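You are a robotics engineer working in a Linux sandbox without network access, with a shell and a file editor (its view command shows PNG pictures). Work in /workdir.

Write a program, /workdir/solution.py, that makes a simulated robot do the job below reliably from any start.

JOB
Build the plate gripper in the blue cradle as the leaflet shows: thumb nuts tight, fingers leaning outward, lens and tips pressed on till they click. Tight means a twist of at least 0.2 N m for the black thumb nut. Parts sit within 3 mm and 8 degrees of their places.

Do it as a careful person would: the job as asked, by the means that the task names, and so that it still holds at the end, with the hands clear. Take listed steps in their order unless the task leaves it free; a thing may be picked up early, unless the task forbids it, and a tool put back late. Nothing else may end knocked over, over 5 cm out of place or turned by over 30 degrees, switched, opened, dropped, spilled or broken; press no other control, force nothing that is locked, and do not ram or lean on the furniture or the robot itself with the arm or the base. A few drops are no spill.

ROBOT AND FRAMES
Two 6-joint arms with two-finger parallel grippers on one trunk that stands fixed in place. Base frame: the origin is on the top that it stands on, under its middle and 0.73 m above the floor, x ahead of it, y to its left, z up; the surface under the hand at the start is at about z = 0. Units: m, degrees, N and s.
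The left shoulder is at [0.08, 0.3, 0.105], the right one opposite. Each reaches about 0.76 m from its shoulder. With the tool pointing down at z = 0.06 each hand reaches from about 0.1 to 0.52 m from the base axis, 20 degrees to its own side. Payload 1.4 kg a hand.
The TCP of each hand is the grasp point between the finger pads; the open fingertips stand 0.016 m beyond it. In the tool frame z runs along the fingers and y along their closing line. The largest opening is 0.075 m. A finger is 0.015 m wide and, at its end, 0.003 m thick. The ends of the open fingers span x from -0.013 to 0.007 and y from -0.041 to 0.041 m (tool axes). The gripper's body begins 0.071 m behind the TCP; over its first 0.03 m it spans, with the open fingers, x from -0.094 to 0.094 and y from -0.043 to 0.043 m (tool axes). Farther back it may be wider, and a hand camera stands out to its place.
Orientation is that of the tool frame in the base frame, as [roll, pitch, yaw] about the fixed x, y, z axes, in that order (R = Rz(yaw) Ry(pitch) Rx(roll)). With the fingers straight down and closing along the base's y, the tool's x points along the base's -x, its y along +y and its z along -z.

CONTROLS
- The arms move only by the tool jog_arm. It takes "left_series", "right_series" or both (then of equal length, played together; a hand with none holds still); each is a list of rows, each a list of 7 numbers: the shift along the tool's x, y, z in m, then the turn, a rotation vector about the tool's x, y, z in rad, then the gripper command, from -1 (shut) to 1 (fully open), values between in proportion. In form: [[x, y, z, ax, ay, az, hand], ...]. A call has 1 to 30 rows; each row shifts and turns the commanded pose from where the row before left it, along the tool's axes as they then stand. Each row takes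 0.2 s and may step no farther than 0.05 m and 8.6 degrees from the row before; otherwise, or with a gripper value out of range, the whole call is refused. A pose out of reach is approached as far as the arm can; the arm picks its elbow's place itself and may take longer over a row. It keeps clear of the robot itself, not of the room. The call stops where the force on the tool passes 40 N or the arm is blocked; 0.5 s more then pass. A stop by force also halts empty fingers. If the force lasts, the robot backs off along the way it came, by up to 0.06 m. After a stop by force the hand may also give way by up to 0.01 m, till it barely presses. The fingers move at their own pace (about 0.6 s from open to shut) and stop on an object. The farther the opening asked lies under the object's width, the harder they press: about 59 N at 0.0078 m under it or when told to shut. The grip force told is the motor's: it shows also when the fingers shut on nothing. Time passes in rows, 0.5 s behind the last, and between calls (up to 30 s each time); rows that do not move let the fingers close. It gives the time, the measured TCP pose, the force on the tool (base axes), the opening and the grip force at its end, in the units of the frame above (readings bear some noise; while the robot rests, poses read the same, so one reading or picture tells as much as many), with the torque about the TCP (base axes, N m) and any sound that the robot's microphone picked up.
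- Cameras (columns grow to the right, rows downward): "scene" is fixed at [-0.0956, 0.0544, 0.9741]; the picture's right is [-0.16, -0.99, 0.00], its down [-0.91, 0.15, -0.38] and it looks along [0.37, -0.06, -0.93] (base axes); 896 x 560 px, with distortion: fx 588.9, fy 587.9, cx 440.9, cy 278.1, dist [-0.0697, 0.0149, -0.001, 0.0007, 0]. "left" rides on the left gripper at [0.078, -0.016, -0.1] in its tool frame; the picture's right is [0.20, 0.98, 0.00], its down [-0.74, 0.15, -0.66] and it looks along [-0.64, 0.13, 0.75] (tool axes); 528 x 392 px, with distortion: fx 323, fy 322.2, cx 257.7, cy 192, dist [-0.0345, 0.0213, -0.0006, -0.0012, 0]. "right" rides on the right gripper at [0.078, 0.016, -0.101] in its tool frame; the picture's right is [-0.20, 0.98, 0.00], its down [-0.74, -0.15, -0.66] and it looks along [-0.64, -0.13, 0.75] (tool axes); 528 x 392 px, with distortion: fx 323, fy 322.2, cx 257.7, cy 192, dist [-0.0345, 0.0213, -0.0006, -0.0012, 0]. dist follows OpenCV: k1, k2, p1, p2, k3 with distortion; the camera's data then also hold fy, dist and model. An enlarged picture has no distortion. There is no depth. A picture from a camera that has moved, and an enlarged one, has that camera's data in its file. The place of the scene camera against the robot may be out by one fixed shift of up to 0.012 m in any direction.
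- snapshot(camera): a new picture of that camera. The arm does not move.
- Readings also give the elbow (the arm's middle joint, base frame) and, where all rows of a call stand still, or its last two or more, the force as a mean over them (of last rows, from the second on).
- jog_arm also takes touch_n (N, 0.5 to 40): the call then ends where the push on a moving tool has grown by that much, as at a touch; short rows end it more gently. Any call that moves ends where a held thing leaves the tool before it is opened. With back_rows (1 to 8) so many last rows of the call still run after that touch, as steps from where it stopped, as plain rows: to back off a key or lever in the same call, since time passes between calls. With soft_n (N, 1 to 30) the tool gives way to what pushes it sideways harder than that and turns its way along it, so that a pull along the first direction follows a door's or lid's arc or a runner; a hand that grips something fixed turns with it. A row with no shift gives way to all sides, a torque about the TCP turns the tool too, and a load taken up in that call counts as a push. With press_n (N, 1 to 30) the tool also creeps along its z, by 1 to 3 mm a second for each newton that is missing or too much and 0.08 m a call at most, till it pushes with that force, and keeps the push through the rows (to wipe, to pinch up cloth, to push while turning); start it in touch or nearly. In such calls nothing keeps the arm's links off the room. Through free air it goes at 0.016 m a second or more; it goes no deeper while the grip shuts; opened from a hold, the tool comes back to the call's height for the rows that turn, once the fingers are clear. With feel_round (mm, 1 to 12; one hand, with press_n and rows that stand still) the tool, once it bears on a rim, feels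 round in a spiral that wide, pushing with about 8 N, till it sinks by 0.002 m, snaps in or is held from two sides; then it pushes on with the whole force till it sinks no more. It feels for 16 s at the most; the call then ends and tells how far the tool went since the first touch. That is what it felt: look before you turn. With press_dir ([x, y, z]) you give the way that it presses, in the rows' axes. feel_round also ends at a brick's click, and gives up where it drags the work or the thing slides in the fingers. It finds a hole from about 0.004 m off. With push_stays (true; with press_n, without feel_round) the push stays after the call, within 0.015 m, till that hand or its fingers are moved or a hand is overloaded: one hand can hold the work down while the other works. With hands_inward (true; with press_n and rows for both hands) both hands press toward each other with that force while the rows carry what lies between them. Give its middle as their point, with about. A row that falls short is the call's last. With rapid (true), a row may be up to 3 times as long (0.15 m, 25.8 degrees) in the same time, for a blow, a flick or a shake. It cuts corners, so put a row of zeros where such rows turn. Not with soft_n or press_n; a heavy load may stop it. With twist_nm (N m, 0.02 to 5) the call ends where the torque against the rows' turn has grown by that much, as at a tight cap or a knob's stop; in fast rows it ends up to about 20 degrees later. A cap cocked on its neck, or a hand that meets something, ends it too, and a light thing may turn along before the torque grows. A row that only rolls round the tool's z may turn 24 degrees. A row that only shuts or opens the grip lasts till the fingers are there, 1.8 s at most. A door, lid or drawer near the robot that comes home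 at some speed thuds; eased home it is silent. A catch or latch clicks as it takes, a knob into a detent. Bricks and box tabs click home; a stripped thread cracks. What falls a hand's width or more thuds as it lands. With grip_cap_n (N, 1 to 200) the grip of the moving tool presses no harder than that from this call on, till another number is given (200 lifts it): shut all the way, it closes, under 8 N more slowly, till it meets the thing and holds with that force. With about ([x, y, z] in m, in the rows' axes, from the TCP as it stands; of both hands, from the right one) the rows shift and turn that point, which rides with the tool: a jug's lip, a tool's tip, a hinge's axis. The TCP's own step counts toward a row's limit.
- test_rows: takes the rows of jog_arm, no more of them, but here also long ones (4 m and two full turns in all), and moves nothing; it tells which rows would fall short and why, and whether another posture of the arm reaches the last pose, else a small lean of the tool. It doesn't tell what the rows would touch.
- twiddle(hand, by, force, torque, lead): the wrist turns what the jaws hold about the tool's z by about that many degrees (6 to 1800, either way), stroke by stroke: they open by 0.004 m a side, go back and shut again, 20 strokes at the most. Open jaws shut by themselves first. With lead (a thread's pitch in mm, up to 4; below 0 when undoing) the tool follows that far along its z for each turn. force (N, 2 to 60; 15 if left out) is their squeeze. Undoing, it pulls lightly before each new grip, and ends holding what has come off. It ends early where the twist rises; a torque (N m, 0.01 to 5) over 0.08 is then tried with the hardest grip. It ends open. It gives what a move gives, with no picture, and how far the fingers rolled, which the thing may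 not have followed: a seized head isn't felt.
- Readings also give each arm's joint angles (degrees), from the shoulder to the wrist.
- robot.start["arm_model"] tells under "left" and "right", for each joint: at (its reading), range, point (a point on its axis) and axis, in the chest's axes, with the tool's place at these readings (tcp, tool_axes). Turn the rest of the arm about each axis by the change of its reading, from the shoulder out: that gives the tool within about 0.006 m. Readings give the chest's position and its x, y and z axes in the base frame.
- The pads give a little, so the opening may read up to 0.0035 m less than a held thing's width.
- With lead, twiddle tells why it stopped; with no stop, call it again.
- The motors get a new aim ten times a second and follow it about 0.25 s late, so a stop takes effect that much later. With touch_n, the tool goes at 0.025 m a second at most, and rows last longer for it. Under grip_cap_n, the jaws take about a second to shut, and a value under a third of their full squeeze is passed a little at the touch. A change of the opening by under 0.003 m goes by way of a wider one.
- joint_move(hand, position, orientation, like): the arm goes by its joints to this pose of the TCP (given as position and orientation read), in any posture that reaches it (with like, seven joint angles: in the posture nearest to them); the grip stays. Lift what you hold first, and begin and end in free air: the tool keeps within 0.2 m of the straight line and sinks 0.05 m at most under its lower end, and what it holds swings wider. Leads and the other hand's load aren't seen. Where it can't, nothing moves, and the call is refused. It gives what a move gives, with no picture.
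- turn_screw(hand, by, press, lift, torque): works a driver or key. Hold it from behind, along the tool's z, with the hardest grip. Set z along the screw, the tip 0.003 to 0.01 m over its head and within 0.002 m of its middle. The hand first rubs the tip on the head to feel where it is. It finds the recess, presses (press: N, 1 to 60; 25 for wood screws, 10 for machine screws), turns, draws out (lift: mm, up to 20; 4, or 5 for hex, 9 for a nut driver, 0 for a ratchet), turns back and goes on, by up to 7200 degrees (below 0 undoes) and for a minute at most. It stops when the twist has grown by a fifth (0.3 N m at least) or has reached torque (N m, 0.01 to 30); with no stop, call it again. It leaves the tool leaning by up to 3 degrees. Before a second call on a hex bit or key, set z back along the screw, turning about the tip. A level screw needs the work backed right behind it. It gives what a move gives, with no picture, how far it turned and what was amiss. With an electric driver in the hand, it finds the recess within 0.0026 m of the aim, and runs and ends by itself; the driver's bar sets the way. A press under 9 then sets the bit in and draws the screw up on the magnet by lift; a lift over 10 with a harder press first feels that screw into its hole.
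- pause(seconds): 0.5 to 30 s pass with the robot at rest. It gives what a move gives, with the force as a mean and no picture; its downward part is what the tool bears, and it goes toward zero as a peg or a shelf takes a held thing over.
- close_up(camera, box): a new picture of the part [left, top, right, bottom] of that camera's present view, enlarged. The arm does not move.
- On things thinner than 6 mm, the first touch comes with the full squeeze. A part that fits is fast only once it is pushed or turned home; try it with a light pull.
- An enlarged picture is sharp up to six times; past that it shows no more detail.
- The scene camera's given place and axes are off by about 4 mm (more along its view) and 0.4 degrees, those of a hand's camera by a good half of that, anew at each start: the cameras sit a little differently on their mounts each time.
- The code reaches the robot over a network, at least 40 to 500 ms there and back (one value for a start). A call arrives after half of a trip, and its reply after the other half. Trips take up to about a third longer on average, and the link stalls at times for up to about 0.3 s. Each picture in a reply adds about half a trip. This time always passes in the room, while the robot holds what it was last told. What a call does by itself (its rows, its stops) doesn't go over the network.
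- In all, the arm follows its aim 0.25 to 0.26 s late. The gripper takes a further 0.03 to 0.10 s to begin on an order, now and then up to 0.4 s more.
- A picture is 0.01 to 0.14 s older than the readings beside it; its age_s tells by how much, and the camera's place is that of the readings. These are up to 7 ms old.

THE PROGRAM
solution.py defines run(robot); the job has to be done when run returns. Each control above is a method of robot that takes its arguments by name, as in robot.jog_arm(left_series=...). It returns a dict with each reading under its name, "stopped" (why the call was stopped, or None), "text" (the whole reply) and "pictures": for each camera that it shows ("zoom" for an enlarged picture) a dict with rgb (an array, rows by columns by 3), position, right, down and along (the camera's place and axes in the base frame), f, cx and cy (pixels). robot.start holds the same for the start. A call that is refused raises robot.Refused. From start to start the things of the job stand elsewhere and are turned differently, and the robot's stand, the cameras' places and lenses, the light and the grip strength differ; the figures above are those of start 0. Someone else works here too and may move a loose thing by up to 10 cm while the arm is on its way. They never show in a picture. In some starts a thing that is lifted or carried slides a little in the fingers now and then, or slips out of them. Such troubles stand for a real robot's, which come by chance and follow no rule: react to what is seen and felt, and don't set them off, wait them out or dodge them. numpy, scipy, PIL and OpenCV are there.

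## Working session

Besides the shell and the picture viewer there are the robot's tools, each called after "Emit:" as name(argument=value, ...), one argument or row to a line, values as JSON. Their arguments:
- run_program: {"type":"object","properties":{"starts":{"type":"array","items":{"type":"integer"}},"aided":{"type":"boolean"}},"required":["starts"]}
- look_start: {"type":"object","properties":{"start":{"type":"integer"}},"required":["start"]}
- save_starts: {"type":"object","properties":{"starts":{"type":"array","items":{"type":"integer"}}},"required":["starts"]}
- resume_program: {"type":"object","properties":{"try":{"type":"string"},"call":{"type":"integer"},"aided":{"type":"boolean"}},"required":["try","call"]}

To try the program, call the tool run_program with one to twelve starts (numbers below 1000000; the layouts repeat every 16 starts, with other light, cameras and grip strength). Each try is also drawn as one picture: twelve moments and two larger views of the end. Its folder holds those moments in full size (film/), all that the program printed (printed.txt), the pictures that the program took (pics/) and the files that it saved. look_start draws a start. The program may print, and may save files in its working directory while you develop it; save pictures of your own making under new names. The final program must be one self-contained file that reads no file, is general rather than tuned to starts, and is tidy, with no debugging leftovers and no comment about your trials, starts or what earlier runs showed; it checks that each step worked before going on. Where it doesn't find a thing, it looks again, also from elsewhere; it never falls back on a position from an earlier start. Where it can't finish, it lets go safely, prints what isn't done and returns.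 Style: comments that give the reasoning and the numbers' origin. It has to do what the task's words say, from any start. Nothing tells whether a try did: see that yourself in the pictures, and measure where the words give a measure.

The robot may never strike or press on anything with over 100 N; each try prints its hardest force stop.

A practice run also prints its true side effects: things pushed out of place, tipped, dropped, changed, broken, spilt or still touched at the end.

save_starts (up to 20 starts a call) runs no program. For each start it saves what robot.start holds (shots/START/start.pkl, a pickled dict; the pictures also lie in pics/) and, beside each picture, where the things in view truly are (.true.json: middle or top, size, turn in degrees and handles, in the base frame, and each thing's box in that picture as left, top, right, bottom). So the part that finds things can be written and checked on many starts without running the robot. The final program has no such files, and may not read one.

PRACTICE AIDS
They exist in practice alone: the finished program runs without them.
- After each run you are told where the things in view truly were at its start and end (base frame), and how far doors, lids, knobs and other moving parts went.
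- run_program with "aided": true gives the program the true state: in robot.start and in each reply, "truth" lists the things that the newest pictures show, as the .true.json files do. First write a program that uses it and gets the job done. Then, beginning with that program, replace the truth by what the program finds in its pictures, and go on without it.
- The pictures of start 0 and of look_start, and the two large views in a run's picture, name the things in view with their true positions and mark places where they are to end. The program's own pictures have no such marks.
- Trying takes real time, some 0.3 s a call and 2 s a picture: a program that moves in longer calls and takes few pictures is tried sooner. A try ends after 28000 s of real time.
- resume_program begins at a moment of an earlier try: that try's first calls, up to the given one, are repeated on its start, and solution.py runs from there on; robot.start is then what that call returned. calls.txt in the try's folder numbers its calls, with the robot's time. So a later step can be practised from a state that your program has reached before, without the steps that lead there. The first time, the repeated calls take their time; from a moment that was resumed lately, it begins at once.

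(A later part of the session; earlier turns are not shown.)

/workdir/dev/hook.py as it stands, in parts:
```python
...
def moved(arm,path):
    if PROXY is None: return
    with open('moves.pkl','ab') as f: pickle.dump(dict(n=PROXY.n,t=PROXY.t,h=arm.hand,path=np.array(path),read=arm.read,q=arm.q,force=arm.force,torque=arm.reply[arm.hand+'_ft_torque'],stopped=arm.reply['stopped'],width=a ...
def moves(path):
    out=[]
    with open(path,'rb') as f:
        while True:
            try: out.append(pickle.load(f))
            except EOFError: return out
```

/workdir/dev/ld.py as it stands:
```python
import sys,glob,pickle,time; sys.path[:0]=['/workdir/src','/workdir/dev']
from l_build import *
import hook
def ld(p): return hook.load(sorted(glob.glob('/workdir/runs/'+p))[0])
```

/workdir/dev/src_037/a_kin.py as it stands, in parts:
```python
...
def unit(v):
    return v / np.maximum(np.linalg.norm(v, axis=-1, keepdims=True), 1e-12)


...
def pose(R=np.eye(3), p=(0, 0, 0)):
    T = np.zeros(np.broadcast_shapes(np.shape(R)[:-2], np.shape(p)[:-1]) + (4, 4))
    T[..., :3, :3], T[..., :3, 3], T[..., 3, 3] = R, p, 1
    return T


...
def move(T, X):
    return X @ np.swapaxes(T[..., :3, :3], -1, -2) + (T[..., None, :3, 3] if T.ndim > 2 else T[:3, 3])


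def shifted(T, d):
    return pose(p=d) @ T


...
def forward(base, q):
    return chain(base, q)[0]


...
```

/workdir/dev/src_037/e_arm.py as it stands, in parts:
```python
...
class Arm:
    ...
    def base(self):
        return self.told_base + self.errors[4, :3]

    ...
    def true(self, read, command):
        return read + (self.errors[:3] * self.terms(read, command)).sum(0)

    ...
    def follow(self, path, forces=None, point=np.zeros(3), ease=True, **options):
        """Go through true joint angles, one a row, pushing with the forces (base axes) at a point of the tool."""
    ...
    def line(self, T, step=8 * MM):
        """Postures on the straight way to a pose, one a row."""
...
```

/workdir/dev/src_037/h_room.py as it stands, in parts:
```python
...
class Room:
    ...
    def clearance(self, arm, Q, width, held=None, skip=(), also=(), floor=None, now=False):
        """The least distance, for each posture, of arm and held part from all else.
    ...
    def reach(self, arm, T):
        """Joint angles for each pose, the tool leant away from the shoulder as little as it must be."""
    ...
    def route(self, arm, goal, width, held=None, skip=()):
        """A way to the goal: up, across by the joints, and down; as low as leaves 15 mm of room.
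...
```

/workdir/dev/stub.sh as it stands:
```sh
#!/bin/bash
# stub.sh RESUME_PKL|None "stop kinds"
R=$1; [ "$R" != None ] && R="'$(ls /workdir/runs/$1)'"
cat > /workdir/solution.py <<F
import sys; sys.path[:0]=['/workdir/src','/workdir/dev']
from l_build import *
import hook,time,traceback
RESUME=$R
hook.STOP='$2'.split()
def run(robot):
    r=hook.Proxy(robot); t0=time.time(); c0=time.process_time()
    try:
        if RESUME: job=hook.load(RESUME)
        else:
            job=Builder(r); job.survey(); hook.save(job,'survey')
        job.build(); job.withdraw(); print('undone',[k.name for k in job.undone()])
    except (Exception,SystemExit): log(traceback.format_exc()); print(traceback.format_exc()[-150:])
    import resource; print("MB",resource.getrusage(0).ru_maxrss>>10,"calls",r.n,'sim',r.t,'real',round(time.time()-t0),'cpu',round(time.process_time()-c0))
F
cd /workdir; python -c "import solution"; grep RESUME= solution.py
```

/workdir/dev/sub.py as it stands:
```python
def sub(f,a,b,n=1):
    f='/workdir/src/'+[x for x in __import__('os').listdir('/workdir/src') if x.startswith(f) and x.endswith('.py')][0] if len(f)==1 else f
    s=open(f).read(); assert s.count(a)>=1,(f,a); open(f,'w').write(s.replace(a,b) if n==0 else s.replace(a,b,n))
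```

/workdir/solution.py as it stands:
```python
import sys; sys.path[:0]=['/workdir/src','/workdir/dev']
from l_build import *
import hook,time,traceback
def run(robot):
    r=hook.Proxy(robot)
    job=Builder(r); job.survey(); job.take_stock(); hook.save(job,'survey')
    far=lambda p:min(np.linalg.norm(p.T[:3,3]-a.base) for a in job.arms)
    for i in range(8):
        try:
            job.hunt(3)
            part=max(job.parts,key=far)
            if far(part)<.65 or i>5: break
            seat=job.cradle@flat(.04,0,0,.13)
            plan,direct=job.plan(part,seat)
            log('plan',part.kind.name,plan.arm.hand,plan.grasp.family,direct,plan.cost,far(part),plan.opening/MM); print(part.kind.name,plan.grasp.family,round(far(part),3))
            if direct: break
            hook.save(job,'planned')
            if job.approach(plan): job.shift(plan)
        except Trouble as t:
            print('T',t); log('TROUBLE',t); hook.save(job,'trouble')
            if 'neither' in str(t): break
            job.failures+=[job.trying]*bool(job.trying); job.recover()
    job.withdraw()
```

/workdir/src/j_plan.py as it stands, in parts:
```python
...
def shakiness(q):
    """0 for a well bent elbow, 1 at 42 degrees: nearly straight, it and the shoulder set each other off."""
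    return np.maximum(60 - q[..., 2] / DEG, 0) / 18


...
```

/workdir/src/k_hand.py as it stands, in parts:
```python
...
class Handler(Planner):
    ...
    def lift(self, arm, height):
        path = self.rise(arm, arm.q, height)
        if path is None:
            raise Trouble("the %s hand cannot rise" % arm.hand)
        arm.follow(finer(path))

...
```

View /workdir/pics/m0.png

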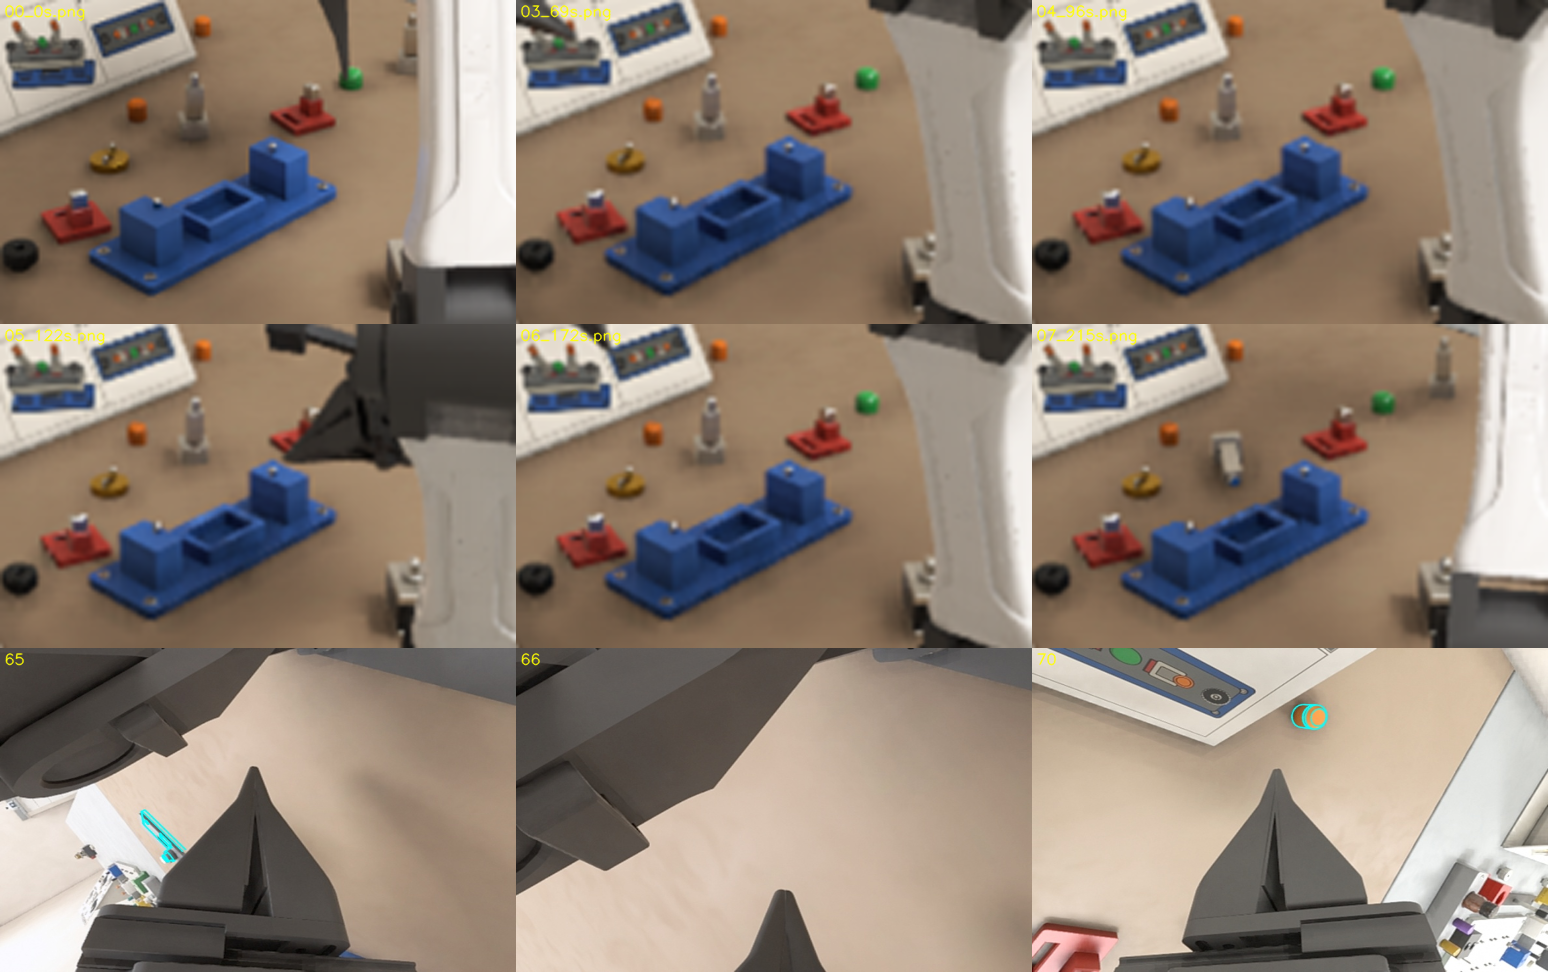

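```bash
cd /workdir/dev; cat > q21.py <<'E'
from ld import *
run=sys.argv[1]
job=ld(run+'/s*survey*')
ms=hook.moves(glob.glob('/workdir/runs/'+run+'/moves.pkl')[0])
for m in ms:
    if m['n'] not in eval(sys.argv[2]): continue
    arm=[a for a in job.arms if a.hand==m['h']][0]
    print(m['n'],m['h'],m['width'])
    for q in m['path']:
        q=arm.true(q,q); T=forward(arm.base,q); print('  ',(q/DEG).round(),(move(T,TIP_Z*EZ)*1e3).round(),(move(T,np.array([.084,.016,-.108]))*1e3).round())
    print('  end',(m['q']/DEG).round())
print([(p.kind.name,(p.T[:3,3]*1e3).round()) for p in job.parts])
E
python q21.py 039_start93 "(69,71,74)"
```

```text
69 right 0.0
   [-35. -15. 108.  81.   0.  -4.] [ 194. -404.  151.] [ 121. -338.  263.]
   [-34. -13. 105.  80.   0.  -1.] [ 213. -406.  152.] [ 138. -339.  263.]
   [-32. -10. 102.  79.  -1.   3.] [ 235. -406.  154.] [ 160. -337.  263.]
   [-30.  -6.  99.  77.  -1.   8.] [ 263. -408.  156.] [ 188. -335.  262.]
   [-28.  -2.  95.  75.  -1.  13.] [ 291. -408.  156.] [ 217. -332.  261.]
   [-26.   2.  92.  74.  -1.  19.] [ 320. -406.  156.] [ 246. -327.  259.]
   [-24.   6.  88.  72.  -1.  24.] [ 349. -402.  155.] [ 276. -321.  257.]
   [-21.   9.  84.  70.  -2.  29.] [ 379. -397.  153.] [ 306. -314.  254.]
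   [-19.  13.  81.  68.  -2.  34.] [ 408. -390.  150.] [ 337. -305.  250.]
   [-17.  17.  77.  67.  -2.  39.] [ 437. -381.  147.] [ 367. -295.  247.]
   [-15.  21.  73.  65.  -2.  44.] [ 466. -370.  142.] [ 396. -283.  242.]
   [-13.  25.  70.  63.  -2.  49.] [ 494. -357.  137.] [ 425. -270.  238.]
   [-11.  29.  66.  62.  -2.  54.] [ 521. -343.  132.] [ 453. -256.  233.]
   [-9. 33. 63. 60. -2. 60.] [ 547. -326.  125.] [ 480. -240.  227.]
   [-7. 36. 59. 58. -3. 65.] [ 572. -309.  118.] [ 506. -223.  222.]
   [-5. 40. 55. 57. -3. 70.] [ 595. -289.  111.] [ 530. -206.  216.]
   [-2. 44. 52. 55. -3. 75.] [ 617. -269.  102.] [ 553. -187.  210.]
   [-0. 48. 48. 53. -3. 80.] [ 637. -247.   94.] [ 574. -167.  203.]
   [ 2. 52. 45. 51. -3. 85.] [ 655. -224.   85.] [ 592. -147.  197.]
   [ 4. 56. 41. 50. -3. 90.] [ 671. -199.   75.] [ 609. -127.  190.]
   [ 6. 59. 37. 48. -3. 95.] [ 685. -174.   65.] [ 624. -106.  183.]
   [  8.  63.  34.  47.  -4. 100.] [ 695. -154.   57.] [634. -89. 177.]
   [  8.  64.  33.  46.  -4. 102.] [ 699. -144.   53.] [639. -81. 174.]
   [  8.  64.  33.  46.  -4. 102.] [ 699. -144.   53.] [639. -81. 174.]
   [  8.  64.  33.  46.  -4. 102.] [ 699. -144.   53.] [639. -81. 174.]
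   [  8.  63.  34.  47.  -3. 101.] [ 696. -153.   51.] [638. -87. 172.]
  end [  8.  63.  34.  47.  -3. 101.]
71 right 0.0
   [  8.  63.  34.  47.  -3. 101.] [ 696. -153.   51.] [638. -87. 172.]
   [  8.  65.  29.  51.  -3. 101.] [ 693. -151.   62.] [636. -86. 184.]
   [  8.  67.  22.  56.  -3. 101.] [ 693. -151.   73.] [636. -86. 195.]
   [  8.  64.  27.  53.  -4. 101.] [ 694. -149.   83.] [634. -86. 204.]
   [  8.  60.  32.  49.  -4. 101.] [ 694. -148.   93.] [630. -86. 213.]
   [  8.  64.  23.  55.  -4. 101.] [ 693. -148.   95.] [631. -86. 216.]
   [  8.  64.  23.  55.  -4. 101.] [ 693. -148.   95.] [631. -86. 216.]
   [  9.  61.  27.  56.  -2. 101.] [ 681. -147.   97.] [623. -80. 218.]
   [  9.  59.  31.  59.  -2. 100.] [ 663. -145.   95.] [610. -77. 218.]
   [ 10.  55.  35.  61.  -2. 100.] [ 640. -144.   94.] [595. -74. 219.]
   [ 10.  52.  40.  64.  -1. 100.] [ 615. -143.   94.] [577. -72. 219.]
   [ 11.  48.  45.  67.  -1. 100.] [ 589. -143.   93.] [559. -70. 220.]
   [12. 45. 49. 70. -1. 99.] [ 562. -144.   94.] [539. -69. 220.]
   [12. 41. 54. 72. -0. 99.] [ 533. -146.   94.] [518. -68. 221.]
   [13. 38. 57. 74. -0. 99.] [ 510. -148.   95.] [500. -68. 221.]
   [13. 37. 59. 76. -0. 99.] [ 498. -149.   96.] [491. -68. 221.]
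   [13. 37. 59. 76. -0. 99.] [ 498. -149.   96.] [491. -68. 221.]
   [13. 37. 59. 76. -0. 99.] [ 498. -149.   96.] [491. -68. 221.]
   [12. 38. 58. 75. -1. 99.] [ 506. -149.   96.] [498. -70. 222.]
  end [12. 38. 60. 74. -1. 99.]
74 right 0.0
   [12. 38. 58. 75. -1. 99.] [ 506. -149.   96.] [498. -70. 222.]
   [11. 39. 60. 72. -1. 99.] [ 515. -162.   79.] [510. -82. 206.]
   [  9.  39.  61.  70.  -2. 100.] [ 525. -175.   75.] [522. -98. 203.]
   [  6.  40.  61.  67.  -2. 100.] [ 541. -195.   74.] [ 537. -119.  203.]
   [  3.  40.  61.  64.  -2. 100.] [ 556. -217.   74.] [ 550. -141.  203.]
   [  1.  40.  61.  62.  -2. 100.] [ 570. -239.   74.] [ 562. -164.  203.]
   [ -2.  41.  62.  59.  -3. 100.] [ 583. -263.   75.] [ 573. -188.  204.]
   [ -5.  41.  62.  56.  -3. 100.] [ 594. -287.   76.] [ 583. -212.  205.]
   [ -7.  41.  62.  53.  -3. 100.] [ 604. -313.   77.] [ 591. -238.  205.]
   [ -9.  41.  62.  51.  -3. 101.] [ 611. -334.   78.] [ 597. -258.  206.]
   [-10.  42.  62.  50.  -3. 101.] [ 615. -345.   79.] [ 600. -268.  207.]
   [-10.  42.  62.  50.  -3. 101.] [ 615. -345.   79.] [ 600. -268.  207.]
   [-10.  42.  62.  50.  -3. 101.] [ 615. -345.   79.] [ 600. -268.  207.]
   [-10.  41.  62.  51.  -2. 100.] [ 614. -342.   90.] [ 597. -263.  216.]
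  end [-10.  40.  62.  51.  -2. 100.]
[('slider', array([ 551., -233.,    1.])), ('slider', array([366., -54.,  -0.])), ('disc', array([471., -68.,  -1.])), ('lens', array([ 620., -282.,   -1.])), ('tip', array([558., -86.,  -2.])), ('housing', array([251.,  35.,   1.])), ('cover', array([ 460., -475.,   -1.])), ('motor', array([ 267., -294.,   -0.])), ('nut', array([272., 213.,  -1.])), ('nut', array([314., -17.,  -1.])), ('finger', array([ 656., -344.,   -2.])), ('tip', array([ 754., -143.,   -2.]))]
```

```bash
cd /workdir/dev; cat > e1.py <<'E'
from sub import sub
sub('g','TIP_Z - (6 if bank else 4) * MM','TIP_Z - 4 * MM')
sub('k','''        self.visited.append(part.T[:3, 3])
        self.lift(arm, .03)
''','''        self.visited.append(part.T[:3, 3])
        arm.follow(arm.line(shifted(goal, .02 * EZ + .03 * unit((arm.base - goal[:3, 3]) * [1, 1, 0])), 3 * MM))
''')
sub('k','''np.linalg.norm(sight, axis=1) - unit(sight)[:, 2]
''','''np.linalg.norm(sight, axis=1) - unit(sight)[:, 2]
            cost += shakiness(Q) / 2
''')
sub('h','''        An empty hand crosses over the tallest loose part if it can, as that may have been moved.
''','''        If it can be done, there is also room for a shoulder that trails on the way, and an empty hand
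        crosses over the tallest loose part, as that may have been moved.
''')
sub('h','''            midway = np.minimum(gone, gone[-1] - gone) > .04
            spare = min(spare, max((p[1:, 2] - TIP_Z - tallest - .005)[midway].min(initial=0), -.001))
            if spare >= 0:
                return path
''','''            if spare >= 0:
                midway = np.minimum(gone, gone[-1] - gone) > .04
                drooping = self.clearance(arm, np.array(path)[midway] + DROOP, width, held, skip, now=True) - .01
                spare = np.r_[0, drooping, p[1:, 2][midway] - TIP_Z - tallest - .005].min() / 100
            if spare >= 0:
                return path
''')
sub('h','''PARKED = 35
''','''PARKED = 35
DROOP = np.array([0, 2.5, 0, 0, 0, 0]) * DEG  # a moving shoulder trails some three times as far as a resting one
''')
E
python e1.py; cat p0.py; cat ev.py
```

```text
from lay import *
from j_plan import *
def room(s,seed=0):
    rng=np.random.default_rng(seed*100+s)
    r=R(); r.start=pickle.load(open(f'/workdir/shots/{s}/start.pkl','rb')); job=Planner(r)
    for a in job.arms:
        a.errors[0]=rng.normal(size=6)*np.array([.5,.7,.5,0,.7,1])*DEG; a.errors[0,3]=rng.choice([-1,1])*rng.uniform(2,6)*DEG
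        a.errors[4,:3]=forward(a.told_base,a.home)[:3,3]-forward(a.told_base,a.home+a.errors[0])[:3,3]
        put(a,stance(a,35))
    job.cradle=cradles()[s]; lf=[t for t in truth(s) if t['name']=='leaflet'][0]
    job.leaflet=flat(*lf['centre'][:2],(lf['yaw']+90)*DEG)@pose(p=[-.0965,0,0])
    n=job.leaflet[:2,0]; job.outline=np.array([[*n,-n@job.leaflet[:2,3]-.2],[-1,0,-.3]])
    job.parts=[Part(KINDS[n],T) for n,T in tposes(s)]
    for i,n in enumerate(n for n in NEEDED if job.missing(n)>0): job.parts.append(Part(KINDS[n],flat(.2,.38-.76*i,1.)))
    return job
def put(a,q):
    T=forward(a.told_base,a.as_read(q)); a.command=a.as_read(q)
    a.read=a.as_read(q); a.reply=dict(a.reply); a.reply[a.hand+'_position']=T[:3,3]; a.reply[a.hand+'_orientation']=Rotation.from_matrix(T[:3,:3]).as_euler('xyz',degrees=True)
if __name__=='__main__':
  for s in map(int,sys.argv[2:]):
    job=room(s,int(sys.argv[1])); out=[]; t0=time.time()
    for kind in KINDS.values():
        belows=[None] if kind.below=='cradle' else [p for p in job.parts if p.kind.name==kind.below]
        for b in belows:
            for seat in kind.seats:
                S=(job.cradle if b is None else b.T)@seat
                part=min((p for p in job.parts if p.kind is kind and not p.seat),key=lambda p:np.linalg.norm(p.T[:3,3]-S[:3,3])); txt=kind.name[:3]
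                for k in range(3):
                    try: plan,direct=job.plan(part,S)
                    except Trouble: txt+=':FAIL'; break
                    txt+=':%s%d/%d(%.1f)'%(plan.arm.hand[0],plan.grasp.family[1],plan.grasp.family[4],plan.cost); part.T=plan.target
                    if direct: break
                part.T=S; part.seat=(b,0); out.append(txt)
    print(s,'%.0fs'%(time.time()-t0),' '.join(out))
import sys,re,glob
for f in sorted(glob.glob('/workdir/runs/%s*/log.txt'%sys.argv[1]),key=lambda f:int(re.search(r'start(\d+)',f).group(1))):
    print('==',f.split('/')[3]); kind=''; last=None
    for l in open(f):
        l=l.strip(); w=l.split()
        if len(w)<3: continue
        if w[2]=='plan':
            kind=w[3]
            if 'False' in l or float(w[-3])>1.5: print(l[:100])
        elif w[2]=='load':
            v=[float(x) for x in re.search(r'\[(.*?)\]',l).group(1).split()]
            if max(map(abs,v[:3]))>1.5 or max(map(abs,v[3:]))>2: print(kind,l)
        elif w[2]=='locate':
            v=[float(x) for x in re.search(r'\[(.*?)\]',l).group(1).split()]
            if max(map(abs,v[:2]))>12 or float(w[-1])<.42: print(l)
        elif re.search(r'TROUB|STOPPED|HEARD|gone|hunt|recover|Error|RIM|NEWK|found',l) and 'torque grew' not in l and 'HEARD snap' not in l and w[2:]!=last: print(l[:130])
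        last=w[2:]
```

```bash
cd /workdir; dev/stub.sh None none; cd dev; python - <<'E'
from ld import *
job=ld('039_start29/s088_survey*')
t=time.time()
for a in job.arms:
    for r in (.25,.4,.5):
        T=pose(DOWN,[a.base[0]+r*.9,a.base[1]*.6,.09]); g=job.reach(a,T)[0]
        p=job.route(a,g,.03); z=forward(a.base,np.array(p))[:,2,3]; print(a.hand,r,len(p),(z*1e3).round(),round(time.time()-t,1))
E
```

```text
RESUME=None
left 0.25 12 [157. 153. 148. 142. 135. 129. 122. 115. 107. 100.  93.  90.] 0.0
left 0.4 39 [171. 183. 194. 206. 217. 229. 240. 252. 252. 255. 260. 265. 269. 272. 274. 275. 275. 274. 272. 269. 265. 260. 255. 252. 252. 240. 229. 217. 206. 194. 183. 171. 159. 148. 136. 125. 113. 102.  90.] 0.2
left 0.5 61 [171. 182. 193. 204. 215. 227. 238. 249. 260. 272. 283. 294. 294. 289. 278. 262. 243. 228. 219. 219. 219. 219. 219. 219. 219. 220. 220. 220. 220. 225. 234. 245. 254. 263. 270. 277. 282. 287. 290.
 292. 294. 294. 294. 283. 271. 260. 249. 237. 226. 215. 203. 192. 181. 169. 158. 147. 135. 124. 113. 101.  90.] 0.8
right 0.25 22 [106. 107. 107. 107. 107. 108. 107. 107. 107. 106. 106. 105. 104. 103. 102. 101.  99.  97.  95.  93.  91.  90.] 0.8
right 0.4 22 [105. 104. 103. 102. 100.  99.  98.  97.  96.  95.  95.  94.  93.  93.  92.  92.  91.  91.  91.  90.  90.  90.] 0.9
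right 0.5 22 [106. 105. 104. 103. 102. 101. 100.  99.  98.  97.  96.  95.  95.  94.  93.  92.  92.  91.  91.  90.  90.  90.] 0.9
```

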